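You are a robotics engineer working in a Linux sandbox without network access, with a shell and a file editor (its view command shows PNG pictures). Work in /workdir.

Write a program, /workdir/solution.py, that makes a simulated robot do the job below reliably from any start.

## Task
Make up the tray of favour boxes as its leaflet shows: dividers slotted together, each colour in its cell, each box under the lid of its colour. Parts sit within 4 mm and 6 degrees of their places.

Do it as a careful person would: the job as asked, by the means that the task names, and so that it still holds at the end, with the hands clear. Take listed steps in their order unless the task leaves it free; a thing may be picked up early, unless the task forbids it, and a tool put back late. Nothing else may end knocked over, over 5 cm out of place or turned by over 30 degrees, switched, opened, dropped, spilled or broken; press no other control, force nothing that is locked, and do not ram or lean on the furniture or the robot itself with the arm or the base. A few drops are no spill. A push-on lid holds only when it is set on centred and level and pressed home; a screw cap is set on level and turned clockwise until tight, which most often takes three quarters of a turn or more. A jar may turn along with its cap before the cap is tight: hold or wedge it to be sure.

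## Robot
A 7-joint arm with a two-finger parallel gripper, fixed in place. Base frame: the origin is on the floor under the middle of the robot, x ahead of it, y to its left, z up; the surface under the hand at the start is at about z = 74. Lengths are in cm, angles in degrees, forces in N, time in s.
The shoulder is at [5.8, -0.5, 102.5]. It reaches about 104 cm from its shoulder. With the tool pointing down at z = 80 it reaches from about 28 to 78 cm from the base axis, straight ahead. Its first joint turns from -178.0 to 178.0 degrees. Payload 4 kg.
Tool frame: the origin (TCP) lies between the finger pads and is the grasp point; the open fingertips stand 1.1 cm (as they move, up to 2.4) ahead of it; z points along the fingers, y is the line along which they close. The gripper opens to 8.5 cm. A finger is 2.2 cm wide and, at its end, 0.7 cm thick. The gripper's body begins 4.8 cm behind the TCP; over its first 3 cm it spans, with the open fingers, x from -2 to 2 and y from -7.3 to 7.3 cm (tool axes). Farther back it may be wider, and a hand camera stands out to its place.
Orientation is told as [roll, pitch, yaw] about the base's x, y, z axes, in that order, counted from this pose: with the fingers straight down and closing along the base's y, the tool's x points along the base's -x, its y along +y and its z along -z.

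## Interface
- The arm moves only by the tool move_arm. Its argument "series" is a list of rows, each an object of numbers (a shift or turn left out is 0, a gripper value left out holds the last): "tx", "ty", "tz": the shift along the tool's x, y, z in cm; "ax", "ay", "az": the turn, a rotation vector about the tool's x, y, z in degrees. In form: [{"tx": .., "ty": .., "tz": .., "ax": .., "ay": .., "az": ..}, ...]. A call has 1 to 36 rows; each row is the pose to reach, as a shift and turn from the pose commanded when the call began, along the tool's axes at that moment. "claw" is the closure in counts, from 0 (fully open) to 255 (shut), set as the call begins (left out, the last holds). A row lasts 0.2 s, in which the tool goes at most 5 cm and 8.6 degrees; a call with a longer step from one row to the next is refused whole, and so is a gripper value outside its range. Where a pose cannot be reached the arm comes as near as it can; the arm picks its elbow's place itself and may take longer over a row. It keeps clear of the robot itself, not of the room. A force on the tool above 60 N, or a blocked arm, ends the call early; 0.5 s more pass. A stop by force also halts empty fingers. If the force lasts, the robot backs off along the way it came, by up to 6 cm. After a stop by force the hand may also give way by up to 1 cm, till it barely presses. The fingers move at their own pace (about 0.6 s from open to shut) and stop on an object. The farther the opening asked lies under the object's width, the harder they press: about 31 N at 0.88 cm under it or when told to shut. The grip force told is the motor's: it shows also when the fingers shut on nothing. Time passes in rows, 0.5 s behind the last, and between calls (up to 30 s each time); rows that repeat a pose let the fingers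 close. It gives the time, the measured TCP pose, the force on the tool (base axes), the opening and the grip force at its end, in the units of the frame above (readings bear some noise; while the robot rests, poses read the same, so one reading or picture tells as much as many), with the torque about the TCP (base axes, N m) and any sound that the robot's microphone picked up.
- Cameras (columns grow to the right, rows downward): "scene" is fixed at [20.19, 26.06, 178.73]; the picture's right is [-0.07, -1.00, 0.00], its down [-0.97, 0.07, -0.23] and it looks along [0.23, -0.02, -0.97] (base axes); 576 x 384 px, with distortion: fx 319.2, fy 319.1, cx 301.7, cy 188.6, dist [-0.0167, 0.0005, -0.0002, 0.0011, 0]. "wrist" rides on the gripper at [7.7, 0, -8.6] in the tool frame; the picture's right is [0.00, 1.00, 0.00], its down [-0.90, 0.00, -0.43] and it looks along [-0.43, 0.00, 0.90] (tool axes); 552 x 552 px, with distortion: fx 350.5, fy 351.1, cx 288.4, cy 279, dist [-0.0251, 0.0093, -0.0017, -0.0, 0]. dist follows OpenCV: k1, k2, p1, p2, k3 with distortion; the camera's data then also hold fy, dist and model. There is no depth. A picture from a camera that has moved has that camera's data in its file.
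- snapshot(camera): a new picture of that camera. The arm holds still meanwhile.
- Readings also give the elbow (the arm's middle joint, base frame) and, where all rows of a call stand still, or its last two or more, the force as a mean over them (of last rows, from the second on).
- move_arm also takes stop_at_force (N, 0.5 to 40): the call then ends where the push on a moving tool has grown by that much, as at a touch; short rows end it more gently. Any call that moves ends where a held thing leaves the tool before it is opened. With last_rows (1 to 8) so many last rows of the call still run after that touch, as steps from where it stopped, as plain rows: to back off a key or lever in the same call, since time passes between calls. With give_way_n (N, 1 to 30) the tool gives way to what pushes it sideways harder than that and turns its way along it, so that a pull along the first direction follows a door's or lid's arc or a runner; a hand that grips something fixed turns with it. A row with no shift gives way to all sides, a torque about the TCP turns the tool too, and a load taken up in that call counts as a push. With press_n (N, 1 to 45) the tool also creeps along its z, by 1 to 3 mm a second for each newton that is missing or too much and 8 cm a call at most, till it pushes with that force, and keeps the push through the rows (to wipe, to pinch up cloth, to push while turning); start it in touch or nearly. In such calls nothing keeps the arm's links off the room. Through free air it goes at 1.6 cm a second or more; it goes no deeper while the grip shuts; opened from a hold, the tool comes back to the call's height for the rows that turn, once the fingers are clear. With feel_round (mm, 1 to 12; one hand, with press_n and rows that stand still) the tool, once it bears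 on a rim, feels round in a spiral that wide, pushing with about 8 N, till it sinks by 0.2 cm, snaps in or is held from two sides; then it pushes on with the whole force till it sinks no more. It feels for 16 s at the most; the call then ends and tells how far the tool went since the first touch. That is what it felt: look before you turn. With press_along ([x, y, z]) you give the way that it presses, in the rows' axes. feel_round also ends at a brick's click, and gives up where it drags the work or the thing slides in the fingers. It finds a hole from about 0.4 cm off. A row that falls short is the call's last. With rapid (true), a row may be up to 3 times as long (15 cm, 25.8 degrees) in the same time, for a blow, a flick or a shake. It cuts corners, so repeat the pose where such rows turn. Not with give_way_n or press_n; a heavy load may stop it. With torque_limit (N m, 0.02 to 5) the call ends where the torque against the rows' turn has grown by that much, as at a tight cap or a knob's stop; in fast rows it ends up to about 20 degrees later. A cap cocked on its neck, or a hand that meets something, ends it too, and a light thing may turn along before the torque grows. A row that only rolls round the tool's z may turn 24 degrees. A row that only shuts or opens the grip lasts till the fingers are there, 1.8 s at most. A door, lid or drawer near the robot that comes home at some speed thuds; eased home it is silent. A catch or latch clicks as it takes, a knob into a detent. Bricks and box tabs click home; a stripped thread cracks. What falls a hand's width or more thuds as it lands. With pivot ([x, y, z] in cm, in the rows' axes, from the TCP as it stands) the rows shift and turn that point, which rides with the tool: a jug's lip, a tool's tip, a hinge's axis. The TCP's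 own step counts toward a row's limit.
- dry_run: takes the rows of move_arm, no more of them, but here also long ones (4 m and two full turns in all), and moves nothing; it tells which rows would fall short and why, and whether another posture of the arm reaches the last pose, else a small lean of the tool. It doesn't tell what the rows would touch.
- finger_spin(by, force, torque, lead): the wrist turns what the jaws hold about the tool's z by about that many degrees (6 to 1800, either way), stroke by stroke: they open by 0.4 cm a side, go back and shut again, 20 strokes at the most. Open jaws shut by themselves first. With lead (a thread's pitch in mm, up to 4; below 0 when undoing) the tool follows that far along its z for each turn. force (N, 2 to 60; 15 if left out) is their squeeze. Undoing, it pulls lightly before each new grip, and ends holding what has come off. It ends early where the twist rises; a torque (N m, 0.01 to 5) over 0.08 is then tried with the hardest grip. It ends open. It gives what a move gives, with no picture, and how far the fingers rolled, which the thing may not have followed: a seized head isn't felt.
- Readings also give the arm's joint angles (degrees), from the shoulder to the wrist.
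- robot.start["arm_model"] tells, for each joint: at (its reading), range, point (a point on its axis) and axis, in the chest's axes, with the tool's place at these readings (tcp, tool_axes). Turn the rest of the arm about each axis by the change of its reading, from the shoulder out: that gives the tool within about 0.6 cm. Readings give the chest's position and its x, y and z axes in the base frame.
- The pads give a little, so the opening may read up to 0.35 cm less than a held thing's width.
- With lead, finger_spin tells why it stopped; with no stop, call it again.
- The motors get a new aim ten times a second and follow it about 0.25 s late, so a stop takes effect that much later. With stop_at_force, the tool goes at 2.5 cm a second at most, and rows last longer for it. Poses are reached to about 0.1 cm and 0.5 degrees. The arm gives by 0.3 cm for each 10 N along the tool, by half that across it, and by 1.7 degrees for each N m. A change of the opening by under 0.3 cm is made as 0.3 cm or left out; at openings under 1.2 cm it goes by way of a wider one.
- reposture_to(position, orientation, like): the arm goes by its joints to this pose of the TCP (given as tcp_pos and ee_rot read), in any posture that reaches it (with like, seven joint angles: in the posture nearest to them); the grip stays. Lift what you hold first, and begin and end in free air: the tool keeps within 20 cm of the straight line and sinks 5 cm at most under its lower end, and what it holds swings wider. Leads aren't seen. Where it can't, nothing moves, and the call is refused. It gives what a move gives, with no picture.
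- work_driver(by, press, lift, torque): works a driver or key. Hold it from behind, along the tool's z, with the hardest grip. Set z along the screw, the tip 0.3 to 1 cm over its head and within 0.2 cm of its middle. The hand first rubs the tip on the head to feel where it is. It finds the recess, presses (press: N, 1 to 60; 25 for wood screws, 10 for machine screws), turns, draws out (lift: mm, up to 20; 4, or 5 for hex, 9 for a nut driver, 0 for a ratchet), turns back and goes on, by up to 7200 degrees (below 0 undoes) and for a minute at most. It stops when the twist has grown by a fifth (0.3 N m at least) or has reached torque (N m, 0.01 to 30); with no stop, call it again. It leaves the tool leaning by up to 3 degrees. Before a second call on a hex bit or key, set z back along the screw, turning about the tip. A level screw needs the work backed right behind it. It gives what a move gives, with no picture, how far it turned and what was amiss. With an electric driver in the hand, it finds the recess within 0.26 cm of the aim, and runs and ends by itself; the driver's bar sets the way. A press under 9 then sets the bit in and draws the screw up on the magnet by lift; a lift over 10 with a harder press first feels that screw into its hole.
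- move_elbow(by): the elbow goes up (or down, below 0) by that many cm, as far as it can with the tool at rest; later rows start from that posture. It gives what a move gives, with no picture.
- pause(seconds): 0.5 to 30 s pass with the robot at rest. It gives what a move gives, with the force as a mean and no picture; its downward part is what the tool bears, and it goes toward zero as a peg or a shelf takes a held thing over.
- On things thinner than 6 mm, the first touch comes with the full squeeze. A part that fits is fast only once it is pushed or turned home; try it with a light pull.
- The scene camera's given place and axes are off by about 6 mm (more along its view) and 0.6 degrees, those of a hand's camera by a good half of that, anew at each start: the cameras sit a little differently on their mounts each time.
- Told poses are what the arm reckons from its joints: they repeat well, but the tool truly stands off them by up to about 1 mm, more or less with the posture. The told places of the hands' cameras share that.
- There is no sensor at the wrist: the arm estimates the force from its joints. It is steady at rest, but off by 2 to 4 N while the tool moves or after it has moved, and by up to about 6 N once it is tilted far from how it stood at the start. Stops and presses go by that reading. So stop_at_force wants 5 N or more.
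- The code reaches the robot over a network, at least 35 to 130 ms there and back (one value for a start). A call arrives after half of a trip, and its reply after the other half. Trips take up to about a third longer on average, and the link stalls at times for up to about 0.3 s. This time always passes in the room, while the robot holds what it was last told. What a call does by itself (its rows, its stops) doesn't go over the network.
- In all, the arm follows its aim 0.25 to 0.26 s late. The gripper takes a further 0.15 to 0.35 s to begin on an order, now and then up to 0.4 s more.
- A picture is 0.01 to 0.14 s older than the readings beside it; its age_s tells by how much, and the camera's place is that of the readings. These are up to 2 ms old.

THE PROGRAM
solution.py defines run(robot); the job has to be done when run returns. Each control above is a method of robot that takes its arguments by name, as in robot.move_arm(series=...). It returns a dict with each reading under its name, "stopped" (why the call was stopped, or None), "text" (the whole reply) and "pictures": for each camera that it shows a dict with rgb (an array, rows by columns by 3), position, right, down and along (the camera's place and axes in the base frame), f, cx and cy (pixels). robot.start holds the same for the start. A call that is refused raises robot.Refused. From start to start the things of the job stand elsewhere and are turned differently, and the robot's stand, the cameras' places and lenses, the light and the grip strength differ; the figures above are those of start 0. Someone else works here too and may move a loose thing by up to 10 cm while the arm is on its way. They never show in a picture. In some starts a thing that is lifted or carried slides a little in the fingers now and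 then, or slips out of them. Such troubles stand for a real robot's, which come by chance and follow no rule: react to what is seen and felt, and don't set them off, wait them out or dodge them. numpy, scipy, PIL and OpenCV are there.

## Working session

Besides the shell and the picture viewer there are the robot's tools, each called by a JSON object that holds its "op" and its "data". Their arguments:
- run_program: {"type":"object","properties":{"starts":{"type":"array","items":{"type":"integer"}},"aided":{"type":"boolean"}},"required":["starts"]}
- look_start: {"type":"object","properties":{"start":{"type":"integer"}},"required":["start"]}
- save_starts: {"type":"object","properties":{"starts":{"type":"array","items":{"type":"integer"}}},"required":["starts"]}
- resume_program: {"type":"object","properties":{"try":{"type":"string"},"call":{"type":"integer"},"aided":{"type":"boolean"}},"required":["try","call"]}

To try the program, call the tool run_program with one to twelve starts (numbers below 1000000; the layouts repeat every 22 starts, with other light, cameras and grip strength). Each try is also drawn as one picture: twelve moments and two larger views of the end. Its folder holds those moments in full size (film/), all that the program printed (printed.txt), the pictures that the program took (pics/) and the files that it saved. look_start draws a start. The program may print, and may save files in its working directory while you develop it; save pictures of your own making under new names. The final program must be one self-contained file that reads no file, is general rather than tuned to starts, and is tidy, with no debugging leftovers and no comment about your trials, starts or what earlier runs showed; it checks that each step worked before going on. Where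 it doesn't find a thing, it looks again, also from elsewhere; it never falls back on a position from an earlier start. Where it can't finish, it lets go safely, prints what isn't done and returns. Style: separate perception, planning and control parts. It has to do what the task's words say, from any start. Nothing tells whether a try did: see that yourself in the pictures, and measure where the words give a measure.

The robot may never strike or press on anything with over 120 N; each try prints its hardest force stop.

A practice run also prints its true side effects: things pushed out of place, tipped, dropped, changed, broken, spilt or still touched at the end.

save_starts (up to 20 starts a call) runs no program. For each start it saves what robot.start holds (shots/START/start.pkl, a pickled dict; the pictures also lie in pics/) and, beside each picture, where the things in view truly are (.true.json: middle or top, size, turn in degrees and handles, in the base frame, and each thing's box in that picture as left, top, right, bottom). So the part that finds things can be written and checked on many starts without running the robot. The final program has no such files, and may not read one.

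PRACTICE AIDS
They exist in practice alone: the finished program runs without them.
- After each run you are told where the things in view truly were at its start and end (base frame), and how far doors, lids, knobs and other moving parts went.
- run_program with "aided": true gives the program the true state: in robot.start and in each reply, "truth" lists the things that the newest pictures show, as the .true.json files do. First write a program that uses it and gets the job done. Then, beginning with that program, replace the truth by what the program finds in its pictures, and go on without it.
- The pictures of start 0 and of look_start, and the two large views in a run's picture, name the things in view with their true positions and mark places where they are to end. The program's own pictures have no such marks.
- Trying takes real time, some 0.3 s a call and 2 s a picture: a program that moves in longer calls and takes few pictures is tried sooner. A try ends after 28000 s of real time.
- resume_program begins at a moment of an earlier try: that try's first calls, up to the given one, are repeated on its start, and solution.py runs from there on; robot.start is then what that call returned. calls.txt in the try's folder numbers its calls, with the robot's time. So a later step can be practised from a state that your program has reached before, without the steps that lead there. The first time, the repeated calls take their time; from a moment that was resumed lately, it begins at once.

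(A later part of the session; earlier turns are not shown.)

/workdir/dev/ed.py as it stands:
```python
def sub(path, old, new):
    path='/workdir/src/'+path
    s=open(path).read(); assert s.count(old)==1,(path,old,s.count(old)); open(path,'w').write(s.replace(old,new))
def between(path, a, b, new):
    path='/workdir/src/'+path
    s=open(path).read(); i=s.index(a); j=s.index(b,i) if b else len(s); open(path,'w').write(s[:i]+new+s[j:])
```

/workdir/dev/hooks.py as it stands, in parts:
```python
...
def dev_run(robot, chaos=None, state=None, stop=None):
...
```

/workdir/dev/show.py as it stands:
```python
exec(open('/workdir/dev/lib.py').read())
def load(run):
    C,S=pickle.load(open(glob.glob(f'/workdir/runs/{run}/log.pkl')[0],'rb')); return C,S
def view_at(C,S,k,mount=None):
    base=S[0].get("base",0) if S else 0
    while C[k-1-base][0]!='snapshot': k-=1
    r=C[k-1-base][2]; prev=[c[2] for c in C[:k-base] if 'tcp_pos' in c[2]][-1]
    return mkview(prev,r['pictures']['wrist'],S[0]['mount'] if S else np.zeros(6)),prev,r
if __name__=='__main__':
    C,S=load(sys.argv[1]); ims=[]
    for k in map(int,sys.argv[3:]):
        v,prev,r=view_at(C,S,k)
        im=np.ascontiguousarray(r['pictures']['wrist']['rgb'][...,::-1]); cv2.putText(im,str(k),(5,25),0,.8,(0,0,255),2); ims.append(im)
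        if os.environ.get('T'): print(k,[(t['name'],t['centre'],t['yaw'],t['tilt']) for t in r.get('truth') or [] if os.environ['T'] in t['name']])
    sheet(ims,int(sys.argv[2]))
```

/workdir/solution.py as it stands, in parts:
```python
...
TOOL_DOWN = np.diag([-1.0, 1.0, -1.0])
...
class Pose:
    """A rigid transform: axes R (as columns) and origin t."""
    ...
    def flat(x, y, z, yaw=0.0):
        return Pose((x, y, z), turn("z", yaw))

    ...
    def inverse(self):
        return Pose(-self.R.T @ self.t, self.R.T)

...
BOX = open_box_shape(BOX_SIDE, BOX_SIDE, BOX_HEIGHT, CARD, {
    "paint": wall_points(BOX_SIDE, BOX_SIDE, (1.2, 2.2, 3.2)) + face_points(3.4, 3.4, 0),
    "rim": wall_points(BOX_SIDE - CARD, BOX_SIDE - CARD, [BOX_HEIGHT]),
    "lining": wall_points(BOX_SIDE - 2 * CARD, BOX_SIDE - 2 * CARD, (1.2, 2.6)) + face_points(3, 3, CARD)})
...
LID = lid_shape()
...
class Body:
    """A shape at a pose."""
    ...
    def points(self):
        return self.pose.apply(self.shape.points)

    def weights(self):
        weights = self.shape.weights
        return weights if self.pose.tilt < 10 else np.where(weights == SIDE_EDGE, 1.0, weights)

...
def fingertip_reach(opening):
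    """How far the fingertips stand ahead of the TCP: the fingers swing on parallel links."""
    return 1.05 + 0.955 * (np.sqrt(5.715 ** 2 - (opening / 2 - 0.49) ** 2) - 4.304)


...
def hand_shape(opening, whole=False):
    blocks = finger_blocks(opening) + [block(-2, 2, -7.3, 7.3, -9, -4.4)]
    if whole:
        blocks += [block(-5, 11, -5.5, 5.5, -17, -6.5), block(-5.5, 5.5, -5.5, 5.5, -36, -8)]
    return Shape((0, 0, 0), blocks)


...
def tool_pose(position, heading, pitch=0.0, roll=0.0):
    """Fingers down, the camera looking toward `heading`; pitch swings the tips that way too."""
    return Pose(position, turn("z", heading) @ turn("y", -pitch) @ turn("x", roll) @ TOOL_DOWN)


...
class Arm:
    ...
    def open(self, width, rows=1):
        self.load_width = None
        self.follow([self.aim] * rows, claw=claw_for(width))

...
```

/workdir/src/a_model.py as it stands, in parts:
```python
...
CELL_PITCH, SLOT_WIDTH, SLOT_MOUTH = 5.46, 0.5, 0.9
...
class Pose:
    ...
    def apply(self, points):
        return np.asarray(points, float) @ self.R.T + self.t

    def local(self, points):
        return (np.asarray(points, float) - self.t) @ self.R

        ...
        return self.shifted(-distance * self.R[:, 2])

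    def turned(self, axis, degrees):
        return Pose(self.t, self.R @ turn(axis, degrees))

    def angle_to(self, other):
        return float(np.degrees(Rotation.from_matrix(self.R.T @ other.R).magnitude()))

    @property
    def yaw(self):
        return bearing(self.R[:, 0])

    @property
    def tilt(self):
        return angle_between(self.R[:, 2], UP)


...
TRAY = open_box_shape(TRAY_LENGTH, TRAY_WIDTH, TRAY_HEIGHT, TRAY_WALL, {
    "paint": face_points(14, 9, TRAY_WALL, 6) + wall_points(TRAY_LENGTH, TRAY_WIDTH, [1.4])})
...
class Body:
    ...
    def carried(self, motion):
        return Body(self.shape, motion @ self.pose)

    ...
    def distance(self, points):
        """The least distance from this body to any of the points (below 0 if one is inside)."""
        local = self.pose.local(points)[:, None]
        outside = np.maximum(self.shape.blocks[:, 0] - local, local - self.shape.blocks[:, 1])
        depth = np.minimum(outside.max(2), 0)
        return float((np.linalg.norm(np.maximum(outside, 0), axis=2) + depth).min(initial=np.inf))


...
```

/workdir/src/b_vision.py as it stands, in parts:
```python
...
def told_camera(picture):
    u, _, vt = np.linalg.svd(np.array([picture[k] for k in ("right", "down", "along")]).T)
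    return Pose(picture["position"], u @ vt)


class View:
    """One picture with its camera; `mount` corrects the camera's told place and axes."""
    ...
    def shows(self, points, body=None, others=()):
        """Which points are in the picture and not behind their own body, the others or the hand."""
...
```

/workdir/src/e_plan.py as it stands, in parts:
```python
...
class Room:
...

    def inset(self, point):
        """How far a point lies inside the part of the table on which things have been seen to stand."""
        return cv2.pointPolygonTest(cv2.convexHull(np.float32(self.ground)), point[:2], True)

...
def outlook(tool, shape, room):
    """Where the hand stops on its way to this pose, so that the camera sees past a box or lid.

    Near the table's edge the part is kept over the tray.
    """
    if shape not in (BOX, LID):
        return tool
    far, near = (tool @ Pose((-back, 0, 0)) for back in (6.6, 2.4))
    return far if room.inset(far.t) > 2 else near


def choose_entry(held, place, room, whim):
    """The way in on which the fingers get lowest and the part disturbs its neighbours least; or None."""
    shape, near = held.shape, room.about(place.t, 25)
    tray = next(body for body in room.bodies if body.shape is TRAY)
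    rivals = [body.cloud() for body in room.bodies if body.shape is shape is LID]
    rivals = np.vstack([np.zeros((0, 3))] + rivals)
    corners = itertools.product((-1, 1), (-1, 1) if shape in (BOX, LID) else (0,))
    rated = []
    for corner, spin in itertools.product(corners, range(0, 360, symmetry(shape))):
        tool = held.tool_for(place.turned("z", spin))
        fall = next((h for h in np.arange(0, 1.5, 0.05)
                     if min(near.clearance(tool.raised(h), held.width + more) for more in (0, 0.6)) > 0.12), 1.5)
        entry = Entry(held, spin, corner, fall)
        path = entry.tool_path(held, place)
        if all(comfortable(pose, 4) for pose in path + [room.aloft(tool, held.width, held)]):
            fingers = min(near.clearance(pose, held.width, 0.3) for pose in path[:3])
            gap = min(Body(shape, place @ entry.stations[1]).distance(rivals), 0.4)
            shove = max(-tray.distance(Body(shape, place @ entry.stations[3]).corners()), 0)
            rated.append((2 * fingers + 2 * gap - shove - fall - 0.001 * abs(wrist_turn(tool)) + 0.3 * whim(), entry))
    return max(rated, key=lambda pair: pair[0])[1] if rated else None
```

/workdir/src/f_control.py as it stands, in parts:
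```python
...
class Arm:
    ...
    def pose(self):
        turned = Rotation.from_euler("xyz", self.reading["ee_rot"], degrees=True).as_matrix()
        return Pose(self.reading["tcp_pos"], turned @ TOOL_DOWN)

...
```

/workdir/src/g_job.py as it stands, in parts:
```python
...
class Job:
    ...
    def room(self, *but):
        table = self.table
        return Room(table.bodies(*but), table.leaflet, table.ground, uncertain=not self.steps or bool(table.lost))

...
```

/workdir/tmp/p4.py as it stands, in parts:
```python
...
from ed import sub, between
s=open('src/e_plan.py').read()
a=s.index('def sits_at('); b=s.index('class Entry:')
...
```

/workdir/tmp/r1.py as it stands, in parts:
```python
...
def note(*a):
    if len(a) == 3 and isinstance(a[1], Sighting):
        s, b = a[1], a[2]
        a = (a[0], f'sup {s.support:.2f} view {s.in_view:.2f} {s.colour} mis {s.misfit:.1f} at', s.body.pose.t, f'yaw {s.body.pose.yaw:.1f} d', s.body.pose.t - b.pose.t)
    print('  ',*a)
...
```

```bash
cd /workdir && grep -n "class Sighting" -A40 src/b_vision.py | head -60; python3 - <<'EOF'
import sys,pickle,numpy as np
sys.path.insert(0,'/workdir')
import solution as S
from solution import *
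st=pickle.load(open('/workdir/shots/0/start.pkl','rb'))
pic=st['pictures']['wrist']
turned = Rotation.from_euler("xyz", st["ee_rot"], degrees=True).as_matrix()
tool0=Pose(st["tcp_pos"], turned @ TOOL_DOWN)
cam_in_tool=tool0.inverse()@told_camera(pic)
def view(tool,opening):
    c=tool@cam_in_tool
    p=dict(pic); p['position']=c.t; p['right'],p['down'],p['along']=c.R.T
    return View(p,Body(hand_shape(opening),tool),np.zeros(6))
box=Body(BOX,Pose.flat(50,0,74.25))
for off in ((-6.6,0),(-2.4,0),(0,5.46),(0,-5.46),(-1,5.46),(-1,-5.46),(0,0)):
    tip=fingertip_reach(5.2)
    # lid bottom 2 cm over the rims
    z=80.3+1.6-0.7+tip
    tool=tool_pose((50,0,z),180)@Pose((*off,0))
    v=view(tool,5.2)
    lid=Body(LID,Pose.flat(*tool.t[:2],80.3))
    pts=box.points(); w=box.weights(); top=w==1
    s=v.shows(pts,box,[lid])
    tx=np.abs(box.shape.tangents[:,0])>.9
    print(off,round(s[top].mean(),2),'along x',round(s[top&tx].mean(),2),'along y',round(s[top&~tx].mean(),2))
EOF
```

```text
(-6.6, 0) 1.0 along x 1.0 along y 1.0
(-2.4, 0) 0.57 along x 0.65 along y 0.5
(0, 5.46) 0.61 along x 0.56 along y 0.66
(0, -5.46) 0.6 along x 0.56 along y 0.65
(-1, 5.46) 0.75 along x 0.68 along y 0.82
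(-1, -5.46) 0.75 along x 0.68 along y 0.82
(0, 0) 0.31 along x 0.13 along y 0.5
```

```bash
cd /workdir && python3 - <<'EOF'
import sys
sys.path.insert(0,'dev')
from ed import sub
sub('e_plan.py','''    Near the table's edge the part is kept over the tray.
    """
    if shape not in (BOX, LID):
        return tool
    far, near = (tool @ Pose((-back, 0, 0)) for back in (6.6, 2.4))
    return far if room.inset(far.t) > 2 else near
''','''    Near the table's edge the part is kept over the tray, above the next cell.
    """
    if shape not in (BOX, LID):
        return tool
    behind = tool @ Pose((-6.6, 0, 0))
    beside = [tool @ Pose((-0.8, side * CELL_PITCH, 0)) for side in (-1, 1)]
    if room.inset(behind.t) > 3:
        return behind
    return min(beside, key=lambda pose: np.linalg.norm((pose.t - room.tray.middle)[:2]))
''')
sub('e_plan.py','''    tray = next(body for body in room.bodies if body.shape is TRAY)
    rivals =''','''    rivals =''')
sub('e_plan.py','''shove = max(-tray.distance(''','''shove = max(-room.tray.distance(''')
sub('e_plan.py','''    def inset(self, point):''','''    @property
    def tray(self):
        return next(body for body in self.bodies if body.shape is TRAY)

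    def inset(self, point):''')
EOF
grep -n "is TRAY" src/e_plan.py; cat dev/build.sh; cat dev/main_job.py; cat dev/main_chaos.py
```

```text
117:        return next(body for body in self.bodies if body.shape is TRAY)
#!/bin/bash
cd /workdir; cat src/[a-z]_*.py dev/hooks.py ${1:-dev/main_job.py} > solution.py; python -m py_compile solution.py && wc -l solution.py
def run(robot):
    dev_run(robot)
def run(robot):
    rng = np.random.default_rng(int(np.ravel(robot.start['pictures']['wrist']['rgb'])[:9999].sum()))
    done = collections.Counter()
    def chaos(job, k):
        name = job.carried
        if done[name] or 'stop_at_force' in k and rng.random() < 0.8: return None
        if rng.random() > (0.2 if name in DIVIDERS else 0.11) * min(len(k['series']) / 10, 1.5): return None
        done[name] += 1
        return int(rng.integers(len(k['series'])))
    dev_run(robot, chaos)
```

```bash
cd /workdir && cat dev/hooks.py | head -70
```

```text
# ---- dev hooks ----
import pickle, time, traceback
np.set_printoptions(precision=2, suppress=True, linewidth=200)
CALLS = []; NOTES = open('notes.txt', 'w'); BASE = 0; STATES = []
def note(*a):
    if len(a) == 3 and isinstance(a[1], Sighting):
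        s, b = a[1], a[2]
        d = s.body.pose.t - b.pose.t
        rv = Rotation.from_matrix(s.body.pose.R @ b.pose.R.T).as_rotvec(degrees=True)
        a = (a[0], f'sup {s.support:.2f} view {s.in_view:.2f} {s.colour} mis {s.misfit:.1f} at', s.body.pose.t, f'yaw {s.body.pose.yaw:.1f} d', d, 'r', rv)
    print(f'[{BASE + len(CALLS)}]', *[round(float(x), 2) if isinstance(x, (float, np.floating)) else x for x in a], file=NOTES, flush=True)
class Recorder:
    """Logs calls; with chaos > 0 it opens the jaws now and then during a carry (practice of recoveries only)."""
    def __init__(self, robot, chaos=None):
        self._r = robot; self.start = robot.start; self.Refused = robot.Refused; self.chaos = chaos; self.job = None
    def log(self, name, k):
        r = getattr(self._r, name)(**k)
        CALLS.append((name, k, {a: b for a, b in r.items()}))
        if r.get('stopped') and 'as much as was asked' not in r['stopped']: note('STOP', name, r['stopped'])
        return r
    def __getattr__(self, name):
        def call(**k):
            job = self.job
            if name == 'move_arm' and self.chaos and job.arm.load_width and 'claw' not in k:
                n = self.chaos(job, k)
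                if n is not None:
                    w = job.arm.load_width; note('CHAOS', job.carried, n, len(k['series']))
                    rows = k['series']; P = [Pose([r[a] for a in ('tx', 'ty', 'tz')], Rotation.from_rotvec([r[a] for a in ('ax', 'ay', 'az')], degrees=True).as_matrix()) for r in rows]
                    def rel(base, poses):
                        return [dict(zip(("tx", "ty", "tz", "ax", "ay", "az"), np.r_[(s := base.inverse() @ p).t, Rotation.from_matrix(s.R).as_rotvec(degrees=True)].tolist())) for p in poses]
                    base = Pose()
                    if n: self.log(name, dict(series=rows[:n])); base = P[n - 1]
                    self.log(name, dict(series=rel(base, P[n:n + 3]), claw=claw_for(w + 1.0)))
                    r = self.log(name, dict(series=[{'tx': 0}], claw=claw_for(w - SQUEEZE)))
                    r['stopped'] = 'stopped: the held thing left the tool' if r['grip_width'] < w - 0.18 else 'stopped (chaos)'
                    return r
            return self.log(name, k)
        return call
def pack(job):
    t = job.table; P = lambda p: (p.t, p.R)
    return dict(call=BASE + len(CALLS), base=BASE, mount=t.mount, parts={n: P(b.pose) for n, b in t.parts.items()}, lost=dict(t.lost), steps={n: P(p) for n, p in job.steps.items()}, ground=list(t.ground),
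                leaflet=t.leaflet and P(t.leaflet.pose), tic=P(job.arm.tool_in_camera), aim=P(job.arm.aim), carried=job.carried, held=job.held and (P(job.held.pose), job.held.width),
                setbacks=dict(job.setbacks), picks=dict(job.picks))
def unpack(job, s):
    t = job.table
    t.mount = s['mount']; t.parts = {n: Body(shape_of(n), Pose(*p)) for n, p in s['parts'].items()}; t.ground = s['ground']; t.lost = s['lost']; job.steps = {n: Pose(*p) for n, p in s['steps'].items()}
    t.leaflet = Body(LEAFLET, Pose(*s['leaflet'])); job.arm.tool_in_camera = Pose(*s['tic']); job.arm.aim = Pose(*s['aim']); job.carried = s['carried']
    if s['held']: job.held = job.grasp = Held(shape_of(job.carried), Pose(*s['held'][0]), s['held'][1]); job.arm.load_width = s['held'][1]
def dev_run(robot, chaos=None, state=None, stop=None):
    rec = Recorder(robot, chaos); job = rec.job = Job(rec); act = job.act
    def logged():
        STATES.append(pack(job))
        if stop and stop(job): raise Unfinished('dev stop')
        return act()
    job.act = logged
    if state: unpack(job, state); job.survey = lambda: None
    try:
        job.work(); print('DONE', dict(job.setbacks))
    except Exception as e:
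        note(traceback.format_exc()); print('FAILED', repr(e)[:150], dict(job.setbacks))
    try:
        STATES.append(pack(job)); rec.chaos = None; job.stand_down()
    except Exception as e:
        note(traceback.format_exc())
    pickle.dump((CALLS, STATES), open('log.pkl', 'wb'))
```

```bash
cd /workdir && cat > dev/main_outlook.py <<'EOF'
_outlook = outlook
SIDEWAYS = []
def outlook(tool, shape, room):
    pose = _outlook(tool, shape, room)
    if abs(tool.local(pose.t)[1]) > 3:
        note('SIDEWAYS', pose.t, room.inset(pose.t)); SIDEWAYS[:] = [pose]
    return pose
def run(robot):
    done = collections.Counter()
    def chaos(job, k):
        kind = job.carried.split()[-1]
        if done[kind] or not SIDEWAYS or 'stop_at_force' in k: return None
        last = k['series'][-1]
        end = job.arm.aim.apply([last[a] for a in ('tx', 'ty', 'tz')])
        if np.linalg.norm((end - SIDEWAYS[0].t)[:2]) > 0.3: return None
        done[kind] += 1
        return len(k['series']) - 1
    dev_run(robot, chaos)
EOF
bash dev/build.sh dev/main_outlook.py
```

```text
2493 solution.py
```

{"op": "run_program", "data": {"starts": [420,421,406,401,413,418], "aided": false}}

```text
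start 420: the program ran to its end; ended at 838 s after 422 calls; force stops 0; side effects: none; picture: runs/044_start420/film.png
truly, at the start (base frame, cm): brown favour tray middle [47.9, 19.9, 75.2], turned 38.0 degrees; long slotted divider middle [66.4, 32.5, 76.1], turned -39.0 degrees; short slotted divider middle [61.6, 26.5, 76.1], turned -39.0 degrees; short slotted divider middle [64.0, 29.5, 76.1], turned -39.0 degrees; red favour box middle [35.1, 40.5, 76.0], turned -39.0 degrees; red favour box lid middle [56.2, 9.6, 74.8], turned 81.0 degrees; yellow favour box middle [25.4, 41.4, 76.0], turned -17.0 degrees; yellow favour box lid middle [84.5, 9.9, 74.8], turned -47.0 degrees; green favour box middle [72.5, 16.8, 76.0], turned -129.0 degrees; green favour box lid middle [73.6, -17.1, 74.8], turned -147.0 degrees; pink favour box middle [51.0, 51.2, 76.0], turned 130.0 degrees; pink favour box lid middle [64.2, 0.0, 74.8], turned 119.0 degrees; blue favour box middle [29.0, 24.9, 76.0], turned -27.0 degrees; blue favour box lid middle [68.8, 9.1, 74.8], turned -123.0 degrees; white favour box middle [44.6, 38.5, 76.0], turned 57.0 degrees; white favour box lid middle [73.8, -4.9, 74.8], turned -166.0 degrees
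truly, at the end (base frame, cm): brown favour tray middle [48.1, 20.2, 75.2], turned 38.0 degrees; short slotted divider middle [46.0, 18.5, 75.4], turned -51.0 degrees; red favour box lid middle [54.1, 21.4, 77.7], turned 127.0 degrees; yellow favour box lid middle [49.9, 18.0, 77.7], turned 38.0 degrees; green favour box lid middle [45.6, 14.7, 77.7], turned -52.0 degrees; pink favour box lid middle [50.7, 25.8, 77.7], turned 36.0 degrees; blue favour box lid middle [46.6, 22.3, 77.7], turned -52.0 degrees; white favour box lid middle [42.2, 18.9, 77.7], turned 128.0 degrees; divider rack middle [64.0, 29.5, 74.7], turned -39.0 degrees; favour tray leaflet middle [84.3, 42.6, 87.3], turned -49.0 degrees
DONE {'yellow box': 1, 'pink box': 1, 'yellow lid': 2, 'white lid': 2}

start 421: the program ran to its end; ended at 708 s after 395 calls; force stops 0; side effects: none; picture: runs/044_start421/film.png
truly, at the start (base frame, cm): brown favour tray middle [38.5, 31.6, 75.2], turned 40.0 degrees; long slotted divider middle [52.3, 47.8, 76.1], turned -51.0 degrees; short slotted divider middle [46.4, 43.0, 76.1], turned -51.0 degrees; short slotted divider middle [49.4, 45.4, 76.1], turned -51.0 degrees; red favour box middle [18.5, 44.8, 76.0], turned 138.0 degrees; red favour box lid middle [44.6, 14.3, 74.8], turned 72.0 degrees; yellow favour box middle [22.4, 34.2, 76.0], turned -110.0 degrees; yellow favour box lid middle [63.2, 3.9, 74.8], turned 121.0 degrees; green favour box middle [35.0, 55.6, 76.0], turned 77.0 degrees; green favour box lid middle [54.6, 12.3, 74.8], turned -42.0 degrees; pink favour box middle [30.0, 64.4, 76.0], turned 158.0 degrees; pink favour box lid middle [73.0, 30.9, 74.8], turned -158.0 degrees; blue favour box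 middle [9.9, 52.7, 76.0], turned 177.0 degrees; blue favour box lid middle [49.6, 24.8, 74.8], turned -32.0 degrees; white favour box middle [31.4, 46.2, 76.0], turned -76.0 degrees; white favour box lid middle [59.5, 19.3, 74.8], turned 69.0 degrees
truly, at the end (base frame, cm): brown favour tray middle [38.8, 31.1, 75.2], turned 40.0 degrees; short slotted divider middle [36.7, 29.4, 75.4], turned -50.0 degrees; red favour box lid middle [32.9, 29.7, 77.7], turned -50.0 degrees; yellow favour box lid middle [37.1, 33.2, 77.7], turned 130.0 degrees; green favour box lid middle [41.3, 36.8, 77.7], turned -49.0 degrees; pink favour box lid middle [36.4, 25.6, 77.7], turned -50.0 degrees; blue favour box lid middle [40.5, 29.1, 77.7], turned 40.0 degrees; white favour box lid middle [44.7, 32.6, 77.7], turned 130.0 degrees; divider rack middle [49.4, 45.4, 74.7], turned -51.0 degrees; favour tray leaflet middle [61.7, 59.2, 87.3], turned -46.0 degrees
DONE {'red box': 1, 'red lid': 1}

start 406: the program ran to its end; ended at 678 s after 372 calls; force stops 0; side effects: none; picture: runs/044_start406/film.png
truly, at the start (base frame, cm): brown favour tray middle [39.6, 26.8, 75.2], turned 105.0 degrees; long slotted divider middle [64.6, 39.8, 76.1], turned -30.0 degrees; short slotted divider middle [60.8, 33.2, 76.1], turned -30.0 degrees; short slotted divider middle [62.7, 36.5, 76.1], turned -30.0 degrees; red favour box middle [29.8, 48.6, 76.0], turned -38.0 degrees; red favour box lid middle [48.0, 11.2, 74.8], turned 178.0 degrees; yellow favour box middle [26.2, 38.2, 76.0], turned 52.0 degrees; yellow favour box lid middle [69.2, 17.2, 74.8], turned -90.0 degrees; green favour box middle [38.2, 46.2, 76.0], turned 115.0 degrees; green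 favour box lid middle [59.6, 10.3, 74.8], turned -34.0 degrees; pink favour box middle [46.3, 56.4, 76.0], turned -112.0 degrees; pink favour box lid middle [66.7, 1.0, 74.8], turned -166.0 degrees; blue favour box middle [23.1, 53.8, 76.0], turned 127.0 degrees; blue favour box lid middle [77.0, 26.0, 74.8], turned -30.0 degrees; white favour box middle [51.3, 40.4, 76.0], turned -4.0 degrees; white favour box lid middle [53.8, 4.1, 74.8], turned 156.0 degrees
truly, at the end (base frame, cm): brown favour tray middle [39.4, 27.1, 75.2], turned 105.0 degrees; short slotted divider middle [38.7, 29.7, 75.4], turned 15.0 degrees; red favour box lid middle [40.6, 33.1, 77.7], turned 105.0 degrees; yellow favour box lid middle [41.9, 27.8, 77.7], turned 15.0 degrees; green favour box lid middle [43.4, 22.5, 77.7], turned 105.0 degrees; pink favour box lid middle [35.4, 31.7, 77.7], turned -165.0 degrees; blue favour box lid middle [36.8, 26.3, 77.7], turned -75.0 degrees; white favour box lid middle [38.1, 21.1, 77.7], turned -165.0 degrees; divider rack middle [62.7, 36.4, 74.7], turned -30.0 degrees
DONE {'red box': 1, 'red lid': 1}

start 401: the program ran to its end; ended at 740 s after 412 calls; force stops 0; side effects: none; picture: runs/044_start401/film.png
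truly, at the start (base frame, cm): brown favour tray middle [50.3, 15.1, 75.2], turned -84.0 degrees; long slotted divider middle [67.0, 29.3, 76.1], turned -58.0 degrees; short slotted divider middle [60.5, 25.3, 76.1], turned -58.0 degrees; short slotted divider middle [63.8, 27.3, 76.1], turned -58.0 degrees; red favour box middle [57.4, 41.1, 76.0], turned 71.0 degrees; red favour box lid middle [63.0, -3.8, 74.8], turned 14.0 degrees; yellow favour box middle [26.7, 41.5, 76.0], turned -153.0 degrees; yellow favour box lid middle [88.2, 8.3, 74.8], turned 105.0 degrees; green favour box middle [36.3, 50.8, 76.0], turned -113.0 degrees; green favour box lid middle [77.2, 17.5, 74.8], turned -100.0 degrees; pink favour box middle [52.6, 48.4, 76.0], turned 93.0 degrees; pink favour box lid middle [66.4, 7.9, 74.8], turned -153.0 degrees; blue favour box middle [33.1, 31.6, 76.0], turned 79.0 degrees; blue favour box lid middle [80.0, 0.9, 74.8], turned 35.0 degrees; white favour box middle [44.5, 33.5, 76.0], turned 74.0 degrees; white favour box lid middle [74.5, -7.6, 74.8], turned 123.0 degrees
truly, at the end (base frame, cm): brown favour tray middle [50.1, 15.5, 75.2], turned -84.0 degrees; short slotted divider middle [49.9, 18.3, 75.4], turned 5.0 degrees; red favour box lid middle [52.4, 21.2, 77.7], turned -84.0 degrees; yellow favour box lid middle [52.9, 15.7, 77.7], turned -174.0 degrees; green favour box lid middle [53.4, 10.3, 77.7], turned 6.0 degrees; pink favour box lid middle [46.9, 20.7, 77.7], turned -174.0 degrees; blue favour box lid middle [47.4, 15.3, 77.7], turned 6.0 degrees; white favour box lid middle [48.1, 9.9, 77.7], turned 96.0 degrees; divider rack middle [63.8, 27.3, 74.7], turned -58.0 degrees
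DONE {'red box': 1, 'red lid': 1}

start 413: the program ran to its end; ended at 608 s after 349 calls; force stops 0; side effects: none; picture: runs/044_start413/film.png
truly, at the start (base frame, cm): brown favour tray middle [42.6, 26.5, 75.2], turned -48.0 degrees; long slotted divider middle [55.1, 41.0, 76.1], turned -73.0 degrees; short slotted divider middle [47.8, 38.8, 76.1], turned -73.0 degrees; short slotted divider middle [51.5, 39.9, 76.1], turned -73.0 degrees; red favour box middle [31.5, 20.5, 76.0], turned -70.0 degrees; red favour box lid middle [39.5, 11.0, 74.8], turned 102.0 degrees; yellow favour box middle [12.6, 41.3, 76.0], turned -142.0 degrees; yellow favour box lid middle [61.9, 27.8, 74.8], turned -137.0 degrees; green favour box middle [22.6, 29.3, 76.0], turned -131.0 degrees; green favour box lid middle [59.1, -5.2, 74.8], turned 71.0 degrees; pink favour box middle [30.7, 37.0, 76.0], turned -87.0 degrees; pink favour box lid middle [51.5, 5.3, 74.8], turned 119.0 degrees; blue favour box middle [35.7, 44.3, 76.0], turned -88.0 degrees; blue favour box lid middle [57.4, 14.7, 74.8], turned -118.0 degrees; white favour box middle [34.0, 59.5, 76.0], turned -43.0 degrees; white favour box lid middle [70.2, 9.8, 74.8], turned -30.0 degrees
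truly, at the end (base frame, cm): brown favour tray middle [42.2, 26.5, 75.2], turned -49.0 degrees; short slotted divider middle [40.4, 28.5, 75.4], turned -138.0 degrees; red favour box lid middle [40.7, 32.4, 77.7], turned 131.0 degrees; yellow favour box lid middle [44.3, 28.3, 77.7], turned 132.0 degrees; green favour box lid middle [47.9, 24.2, 77.7], turned 41.0 degrees; pink favour box lid middle [36.7, 28.7, 77.7], turned 132.0 degrees; blue favour box lid middle [40.3, 24.7, 77.7], turned -48.0 degrees; white favour box lid middle [43.9, 20.7, 77.7], turned 41.0 degrees; divider rack middle [51.7, 39.9, 74.7], turned -73.0 degrees; favour tray leaflet middle [66.4, 55.3, 87.3], turned -43.0 degrees
DONE {'first short divider': 1}

start 418: the program ran to its end; ended at 1214 s after 391 calls; force stops 0; side effects: none; picture: runs/044_start418/film.png
truly, at the start (base frame, cm): brown favour tray middle [43.8, 16.0, 75.2], turned -89.0 degrees; long slotted divider middle [58.7, 36.3, 76.1], turned -51.0 degrees; short slotted divider middle [52.8, 31.6, 76.1], turned -51.0 degrees; short slotted divider middle [55.7, 33.9, 76.1], turned -51.0 degrees; red favour box middle [37.0, 47.0, 76.0], turned -143.0 degrees; red favour box lid middle [64.5, 14.9, 74.8], turned 138.0 degrees; yellow favour box middle [28.5, 24.1, 76.0], turned -9.0 degrees; yellow favour box lid middle [53.2, -3.4, 74.8], turned -154.0 degrees; green favour box middle [35.4, 28.2, 76.0], turned -57.0 degrees; green favour box lid middle [80.3, 7.0, 74.8], turned -65.0 degrees; pink favour box middle [26.7, 46.6, 76.0], turned 73.0 degrees; pink favour box lid middle [77.7, 21.9, 74.8], turned 109.0 degrees; blue favour box middle [20.0, 37.5, 76.0], turned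 -96.0 degrees; blue favour box lid middle [77.4, -9.1, 74.8], turned -86.0 degrees; white favour box middle [45.3, 41.9, 76.0], turned -170.0 degrees; white favour box lid middle [59.9, 2.3, 74.8], turned -36.0 degrees
truly, at the end (base frame, cm): brown favour tray middle [43.3, 15.2, 75.2], turned -90.0 degrees; long slotted divider middle [43.3, 15.2, 75.4], turned 90.0 degrees; short slotted divider middle [43.3, 18.0, 75.4], turned 1.0 degrees; short slotted divider middle [43.3, 12.5, 75.4], turned -5.0 degrees; red favour box middle [46.1, 20.7, 76.3], turned -180.0 degrees; red favour box lid middle [64.5, 14.9, 74.8], turned 138.0 degrees; yellow favour box middle [46.1, 15.4, 76.3], turned -1.0 degrees; yellow favour box lid middle [53.2, -3.4, 74.8], turned -154.0 degrees; green favour box middle [40.5, 9.4, 77.3], turned 0.0 degrees; green favour box lid middle [80.3, 7.0, 74.8], turned -65.0 degrees; pink favour box middle [26.7, 46.6, 76.0], turned 73.0 degrees; pink favour box lid middle [77.7, 21.9, 74.8], turned 109.0 degrees; blue favour box middle [20.0, 37.5, 76.0], turned -96.0 degrees; blue favour box lid middle [77.4, -9.1, 74.8], turned -86.0 degrees; white favour box middle [45.3, 41.9, 76.0], turned -170.0 degrees; white favour box lid middle [59.9, 2.3, 74.8], turned -36.0 degrees
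FAILED Unfinished('the second short divider does not go into its place') {'second short divider': 15, 'green box': 1}
```

```bash
cd /workdir && grep -n -E "CHAOS|SETBACK|=====|SIDEWAYS" runs/044_start418/notes.txt | cut -c1-150 | sed -n 1,50p; cat dev/span.sh; sed -n '/^CONFINED/,/^UNSETTLED/p;/^ENTRIES/,+3p' src/e_plan.py; grep -n -E "^(CONFINED|SLOTTED|UNSUPPORTED|LODGED|SUNK|UNSETTLED)" src/*.py
```

```text
4:[29] ===== long divider (0, array([128.72,  -0.  ,   0.  ]), 1.7)
18:[50] ===== first short divider (0, array([128.79,  -0.  ,   0.  ]), 1.7)
36:[73] ===== second short divider (0, array([128.66,  -0.  ,   0.  ]), 1.7)
52:[93] SETBACK second short divider the second short divider does not sit in its place
73:[103] ===== second short divider (0, array([177.59,  -0.  ,  -0.  ]), 1.7)
100:[124] ===== red box (0, array([-143.67,   -0.  ,   -0.  ]), np.float64(6.1))
117:[145] ===== yellow box (0, array([-98.13,   0.  ,  -0.  ]), np.float64(6.1))
133:[164] ===== green box (0, array([-147.42,   -0.  ,   -0.01]), np.float64(6.1))
138:[169] SIDEWAYS [41.25  9.54 79.44] -0.32
139:[170] CHAOS green box 10 11
140:[173] SETBACK green box the jaws are empty
159:[183] ===== second short divider None
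163:[190] SETBACK second short divider the second short divider had to be worked free
184:[199] ===== second short divider None
188:[204] SETBACK second short divider the second short divider had to be worked free
209:[214] ===== second short divider None
213:[221] SETBACK second short divider the second short divider had to be worked free
230:[230] ===== second short divider None
234:[236] SETBACK second short divider the second short divider had to be worked free
251:[246] ===== second short divider None
255:[251] SETBACK second short divider the second short divider had to be worked free
268:[261] ===== second short divider None
272:[266] SETBACK second short divider the second short divider had to be worked free
289:[276] ===== second short divider None
293:[283] SETBACK second short divider the second short divider had to be worked free
310:[292] ===== second short divider None
314:[297] SETBACK second short divider the second short divider had to be worked free
331:[307] ===== second short divider None
335:[312] SETBACK second short divider the second short divider had to be worked free
348:[322] ===== second short divider None
352:[327] SETBACK second short divider the second short divider had to be worked free
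365:[337] ===== second short divider None
369:[343] SETBACK second short divider the second short divider had to be worked free
382:[352] ===== second short divider None
386:[359] SETBACK second short divider the second short divider had to be worked free
399:[368] ===== second short divider None
403:[375] SETBACK second short divider the second short divider had to be worked free
416:[384] ===== second short divider None
420:[389] SETBACK second short divider the second short divider had to be worked free
#!/bin/bash
awk -v a=$2 -v b=$3 '{n=substr($1,2,length($1)-2)+0; if(n>=a&&n<=b) print}' /workdir/runs/$1/notes.txt | grep -vE "${4:-XXXX}" | sed -E 's/ +/ /g; s/np.float64//g; s/array//g' | cut -c1-${W:-135}
ENTRIES = {LONG: (RIM, 0.4, -0.05, -0.25, 0.12), SHORT: (RIM, 0.65, 0.25, -0.25, 0.12),
           BOX: (RIM, 0.5, 0.12, -0.25, 0.12), LID: (BOX_HEIGHT - LID_SEAT, 0.55, 0.15, 0.17, -0.1)}
# How far a part may seem off its place: sideways, in twist, in height and in tilt.
CONFINED = (1.2, 10.0, 0.3, 5.5)    # once down between other parts, it can be nowhere else
CONFINED = (1.2, 10.0, 0.3, 5.5)    # once down between other parts, it can be nowhere else
SLOTTED = (1.2, 2.5, 0.3, 5.5)    # a divider that crosses another can still turn
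UNSUPPORTED = (0.3, 2.5, 0.3, 5.5)
LODGED = (1.2, SLOT_PLAY, 1.3, 12.0)    # not home, but to be put right without lifting it out
SUNK = (1.2, SLOT_PLAY, 0.6, 12.0)    # likewise, and too low to have an end on the tray's rim


def assembly_steps(colour_plan):
    """{name: place on the tray's floor} in the leaflet's order: dividers, back row, front row, lids."""
    steps = dict(zip(DIVIDERS, [Pose()] + [Pose.flat(s * CELL_PITCH / 2, 0, 0, 90) for s in (-1, 1)]))
    cells = [Pose(((k % 3 - 1) * CELL_PITCH, (0.5 - k // 3) * CELL_PITCH, 0)) for k in range(6)]
    steps.update({f"{colour_plan[k]} box": cells[k] for k in (0, 1, 2, 3, 5, 4)})
    steps.update({f"{colour_plan[k]} lid": cells[k].raised(LID_SEAT) for k in range(6)})
    return steps


def references(name):
    """The things that a part's place is measured from."""
    return {LID: [name.replace("lid", "box")], SHORT: ["tray", "long divider"]}.get(shape_of(name), ["tray"])


def place_of(name, steps, parts):
    """A part's place, as the things that it fits onto truly stand."""
    place = parts["tray"].pose.raised(TRAY_WALL) @ steps[name]
    base = parts.get(references(name)[-1])
    if base and base.shape is BOX:
        return base.pose.raised(LID_SEAT)
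    if base and base.shape is LONG:
        slots = place.local(base.pose.apply([(s * CELL_PITCH / 2, 0, 0) for s in (-1, 1)]))
        return place @ Pose(np.clip(min(slots, key=np.linalg.norm), (-0.06, -0.12, 0), (0.06, 0.12, 0)))
    return place


def twist_from(body, place):
    return wrap(body.pose.yaw - place.yaw, symmetry(body.shape))


def sits_at(body, place, limits):
    """Whether a part is no farther off its place than the limits allow."""
    offset = place.local(body.pose.t)
    errors = (np.linalg.norm(offset[:2]), abs(twist_from(body, place)), abs(offset[2]), body.pose.tilt)
    return bool(np.less(errors, limits).all())


def ways_home(body, place):
    """The two moves, in the base frame, that seat a lodged divider: into line, then level and down."""
    line_up = Pose((*place.t[:2], 0.05)) @ Pose.flat(*body.pose.t[:2], 0, twist_from(body, place)).inverse()
    return line_up, Pose.flat(*place.t, (line_up @ body.pose).yaw) @ body.pose.inverse()


class Entry:
    """A way into a place: one corner dips in and meets the wall, then the part comes level and goes down."""

    def __init__(self, held, spin, corner, fall):
        self.spin, self.corner, self.fall = spin, np.array([*corner, 0.0]), fall
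        self.depth, dip, lift, clear, meet = ENTRIES[held.shape]
        lever = self.corner * held.shape.size / 2
        dipped = Rotation.from_rotvec(np.cross(UP, lever) * dip / (lever @ lever)).as_matrix()
        level = max(-0.5, fall - self.depth)
        stations = [(clear, dip + 0.35, dipped), (clear, lift, dipped), (meet, lift, dipped),
                    (meet, level, np.eye(3)), (0, max(level - 0.1, fall - self.depth), np.eye(3))]
        self.stations = [Pose(shift * self.corner + (self.depth + z) * UP, R).turned("z", spin)
                         for shift, z, R in stations]

    def tool_path(self, held, place):
        return [held.tool_for(place @ station) for station in self.stations]

    def seated(self, place):
        return place.turned("z", self.spin)


def outlook(tool, shape, room):
    """Where the hand stops on its way to this pose, so that the camera sees past a box or lid.

    Near the table's edge the part is kept over the tray, above the next cell.
    """
    if shape not in (BOX, LID):
        return tool
    behind = tool @ Pose((-6.6, 0, 0))
    beside = [tool @ Pose((-0.8, side * CELL_PITCH, 0)) for side in (-1, 1)]
    if room.inset(behind.t) > 3:
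        return behind
    return min(beside, key=lambda pose: np.linalg.norm((pose.t - room.tray.middle)[:2]))


def choose_entry(held, place, room, whim):
    """The way in on which the fingers get lowest and the part disturbs its neighbours least; or None."""
    shape, near = held.shape, room.about(place.t, 25)
    rivals = [body.cloud() for body in room.bodies if body.shape is shape is LID]
    rivals = np.vstack([np.zeros((0, 3))] + rivals)
    corners = itertools.product((-1, 1), (-1, 1) if shape in (BOX, LID) else (0,))
    rated = []
    for corner, spin in itertools.product(corners, range(0, 360, symmetry(shape))):
        tool = held.tool_for(place.turned("z", spin))
        fall = next((h for h in np.arange(0, 1.5, 0.05)
                     if min(near.clearance(tool.raised(h), held.width + more) for more in (0, 0.6)) > 0.12), 1.5)
        entry = Entry(held, spin, corner, fall)
        path = entry.tool_path(held, place)
        if all(comfortable(pose, 4) for pose in path + [room.aloft(tool, held.width, held)]):
            fingers = min(near.clearance(pose, held.width, 0.3) for pose in path[:3])
            gap = min(Body(shape, place @ entry.stations[1]).distance(rivals), 0.4)
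            shove = max(-room.tray.distance(Body(shape, place @ entry.stations[3]).corners()), 0)
            rated.append((2 * fingers + 2 * gap - shove - fall - 0.001 * abs(wrist_turn(tool)) + 0.3 * whim(), entry))
    return max(rated, key=lambda pair: pair[0])[1] if rated else None
src/d_world.py:8:UNSETTLED = (1.0, 1.0, 0.5, 3.0, 3.0, 5.0)    # how free the pose of a part is that has just been let go
src/e_plan.py:412:CONFINED = (1.2, 10.0, 0.3, 5.5)    # once down between other parts, it can be nowhere else
src/e_plan.py:413:SLOTTED = (1.2, 2.5, 0.3, 5.5)    # a divider that crosses another can still turn
src/e_plan.py:414:UNSUPPORTED = (0.3, 2.5, 0.3, 5.5)
src/e_plan.py:415:LODGED = (1.2, SLOT_PLAY, 1.3, 12.0)    # not home, but to be put right without lifting it out
src/e_plan.py:416:SUNK = (1.2, SLOT_PLAY, 0.6, 12.0)    # likewise, and too low to have an end on the tray's rim
```

```bash
cd /workdir && W=150 bash dev/span.sh 044_start418 169 204 'settle|feel' | head -50; python3 dev/show.py 044_start418 3 169 177 179 181 183 186
```

```text
[169] gripped 4.76 9.7
[169] SIDEWAYS [41.25 9.54 79.44] -0.32
[170] CHAOS green box 10 11
[173] SETBACK green box the jaws are empty
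[183] loaded tray 0.86 [ 0.01 0. -0.01] 0.1 6 [0.18, 0.26, 0.32, 0.4, 0.46, 0.5, 0.52, 0.62, 0.63, 0.81, 0.81, 0.81, 0.81, 0.81, 0.81, 0.81, 0.86, 0.8
[183] seated long divider 0.73 [-0. 0.01 -0. ] 0.2
[183] seated first short divider 0.87 [0.03 0.01 0. ] 0.27
[183] seated second short divider 0.81 [-0.03 0. -0. ] -5.07
[183] fallen 0.46 0.73 0.37 0.27 0.22 0.28
[183] fallen green box 0.73 [41.31 10.3 77.23] 33.33
[183] second short divider sup 1.00 view 0.52 brown mis 0.3 at [43.9 13.25 74.25] yaw -3.9 d [-0.01 0.02 -0. ] r [-0. 0. 0.12]
[183] second short divider sup 0.94 view 0.52 brown mis 0.3 at [43.98 13.22 74.25] yaw -3.9 d [ 0.07 -0.02 -0. ] r [-0. 0. 0.07]
[183] second short divider sup 0.98 view 0.70 brown mis 0.4 at [43.93 13.24 74.25] yaw -4.0 d [ 0.02 0. -0. ] r [-0. -0. 0.01]
[183] second short divider sup 1.00 view 0.74 brown mis 0.4 at [43.93 13.22 74.25] yaw -4.0 d [ 0.02 -0.01 -0. ] r [0. 0. 0.]
[183] yellow lid sup 0.99 view 0.68 yellow mis 0.1 at [53.2 -3.4 74. ] yaw 26.1 d [ 0.01 -0. 0. ] r [ 0. -0. -0.08]
[183] yellow lid sup 0.00 view 0.00 None mis inf at [53.19 -3.4 74. ] yaw 26.1 d [0. 0. 0.] r [0. 0. 0.]
[183] yellow lid sup 1.00 view 1.00 yellow mis 0.1 at [53.22 -3.38 74. ] yaw 26.1 d [0.03 0.02 0. ] r [-0. -0. -0.05]
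[183] yellow lid sup 0.99 view 1.00 yellow mis 0.1 at [53.22 -3.46 74. ] yaw 26.1 d [ 0.03 -0.06 0. ] r [-0. -0. -0.06]
[183] white lid sup 0.97 view 0.87 white mis 0.4 at [59.92 2.35 74. ] yaw 54.1 d [0.03 0.01 0. ] r [ 0. -0. 0.03]
[183] white lid sup 0.00 view 0.00 None mis inf at [59.88 2.34 74. ] yaw 54.0 d [0. 0. 0.] r [0. 0. 0.]
[183] white lid sup 0.99 view 0.34 white mis 0.9 at [59.9 2.36 74. ] yaw 54.0 d [0.02 0.02 0. ] r [-0. -0. -0.]
[183] white lid sup 0.98 view 1.00 white mis 0.4 at [59.95 2.31 74. ] yaw 54.2 d [ 0.07 -0.03 0. ] r [-0. -0. 0.17]
[183] ===== second short divider None
[187] second short divider sup 1.00 view 0.48 brown mis 0.3 at [43.93 13.24 74.25] yaw -3.8 d [ 0.01 0.01 -0. ] r [-0. 0. 0.2]
[190] SETBACK second short divider the second short divider had to be worked free
[199] loaded tray 0.88 [-0.03 -0.14 -0. ] -0.01 7 [0.21, 0.42, 0.43, 0.44, 0.44, 0.5, 0.51, 0.54, 0.83, 0.83, 0.83, 0.83, 0.83, 0.83, 0.83, 0.83, 0.88
[199] seated long divider 0.88 [-0.02 0.02 -0.01] 0.1
[199] seated first short divider 0.86 [0.06 0.03 0.01] 0.37
[199] seated second short divider 0.86 [ 0.01 0.01 -0. ] -5.04
[199] green box sup 0.94 view 1.00 green mis 0.4 at [41.24 9.09 75.56] yaw -178.9 d [-0.06 0.02 -0. ] r [-0. 0. 0.15]
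[199] green box sup 0.95 view 0.89 green mis 1.5 at [41.24 9.04 75.55] yaw -178.9 d [-0.06 -0.02 -0. ] r [ 0. -0. 0.13]
[199] green box sup 0.91 view 0.84 green mis 1.7 at [41.23 9.05 75.56] yaw -178.9 d [-0.07 -0.02 -0. ] r [-0. -0. 0.11]
[199] green box sup 0.94 view 0.93 green mis 0.7 at [41.28 9.04 75.56] yaw -178.5 d [-0.02 -0.03 0. ] r [-0. 0. 0.53]
[199] red lid sup 0.98 view 1.00 red mis 0.3 at [64.58 14.95 74.01] yaw 48.4 d [0.02 0.01 0. ] r [ 0. -0. -0.15]
[199] red lid sup 0.00 view 0.00 None mis inf at [64.56 14.93 74.01] yaw 48.5 d [0. 0. 0.] r [0. 0. 0.]
[199] red lid sup 0.98 view 0.16 None mis inf at [64.58 14.93 74.01] yaw 48.2 d [ 0.02 -0. -0. ] r [-0. 0. -0.27]
[199] red lid sup 0.99 view 0.82 red mis 0.3 at [64.62 14.91 74.01] yaw 48.6 d [ 0.06 -0.02 0. ] r [-0. -0. 0.05]
[199] yellow lid sup 1.00 view 0.32 yellow mis 0.2 at [53.2 -3.4 74. ] yaw 26.1 d [-0.01 0. 0. ] r [-0. -0. -0.]
[199] yellow lid sup 0.00 view 0.00 None mis inf at [53.21 -3.4 74. ] yaw 26.1 d [0. 0. 0.] r [0. 0. 0.]
[199] yellow lid sup 0.98 view 1.00 yellow mis 0.1 at [53.24 -3.43 74. ] yaw 26.0 d [ 0.03 -0.03 0. ] r [-0. -0. -0.12]
[199] yellow lid sup 0.99 view 0.78 yellow mis 0.1 at [53.22 -3.47 74. ] yaw 26.2 d [ 0.01 -0.06 0. ] r [-0. -0. 0.14]
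[199] white lid sup 0.97 view 0.59 white mis 0.4 at [59.9 2.35 74.01] yaw 54.2 d [-0.01 0. 0. ] r [ 0. -0. 0.21]
[199] white lid sup 0.00 view 0.00 None mis inf at [59.91 2.35 74.01] yaw 54.0 d [0. 0. 0.] r [0. 0. 0.]
[199] white lid sup 1.00 view 0.71 white mis 0.4 at [59.93 2.33 74.01] yaw 54.0 d [ 0.02 -0.02 0. ] r [-0. -0. 0.01]
[199] white lid sup 0.99 view 1.00 white mis 0.3 at [59.92 2.3 74.01] yaw 54.0 d [ 0.01 -0.05 0. ] r [-0. -0. 0.06]
[199] ===== second short divider None
[201] second short divider sup 1.00 view 0.57 brown mis 0.3 at [43.9 13.13 74.25] yaw -3.9 d [ 0.01 0.03 -0. ] r [-0. -0. 0.06]
[204] SETBACK second short divider the second short divider had to be worked free
```

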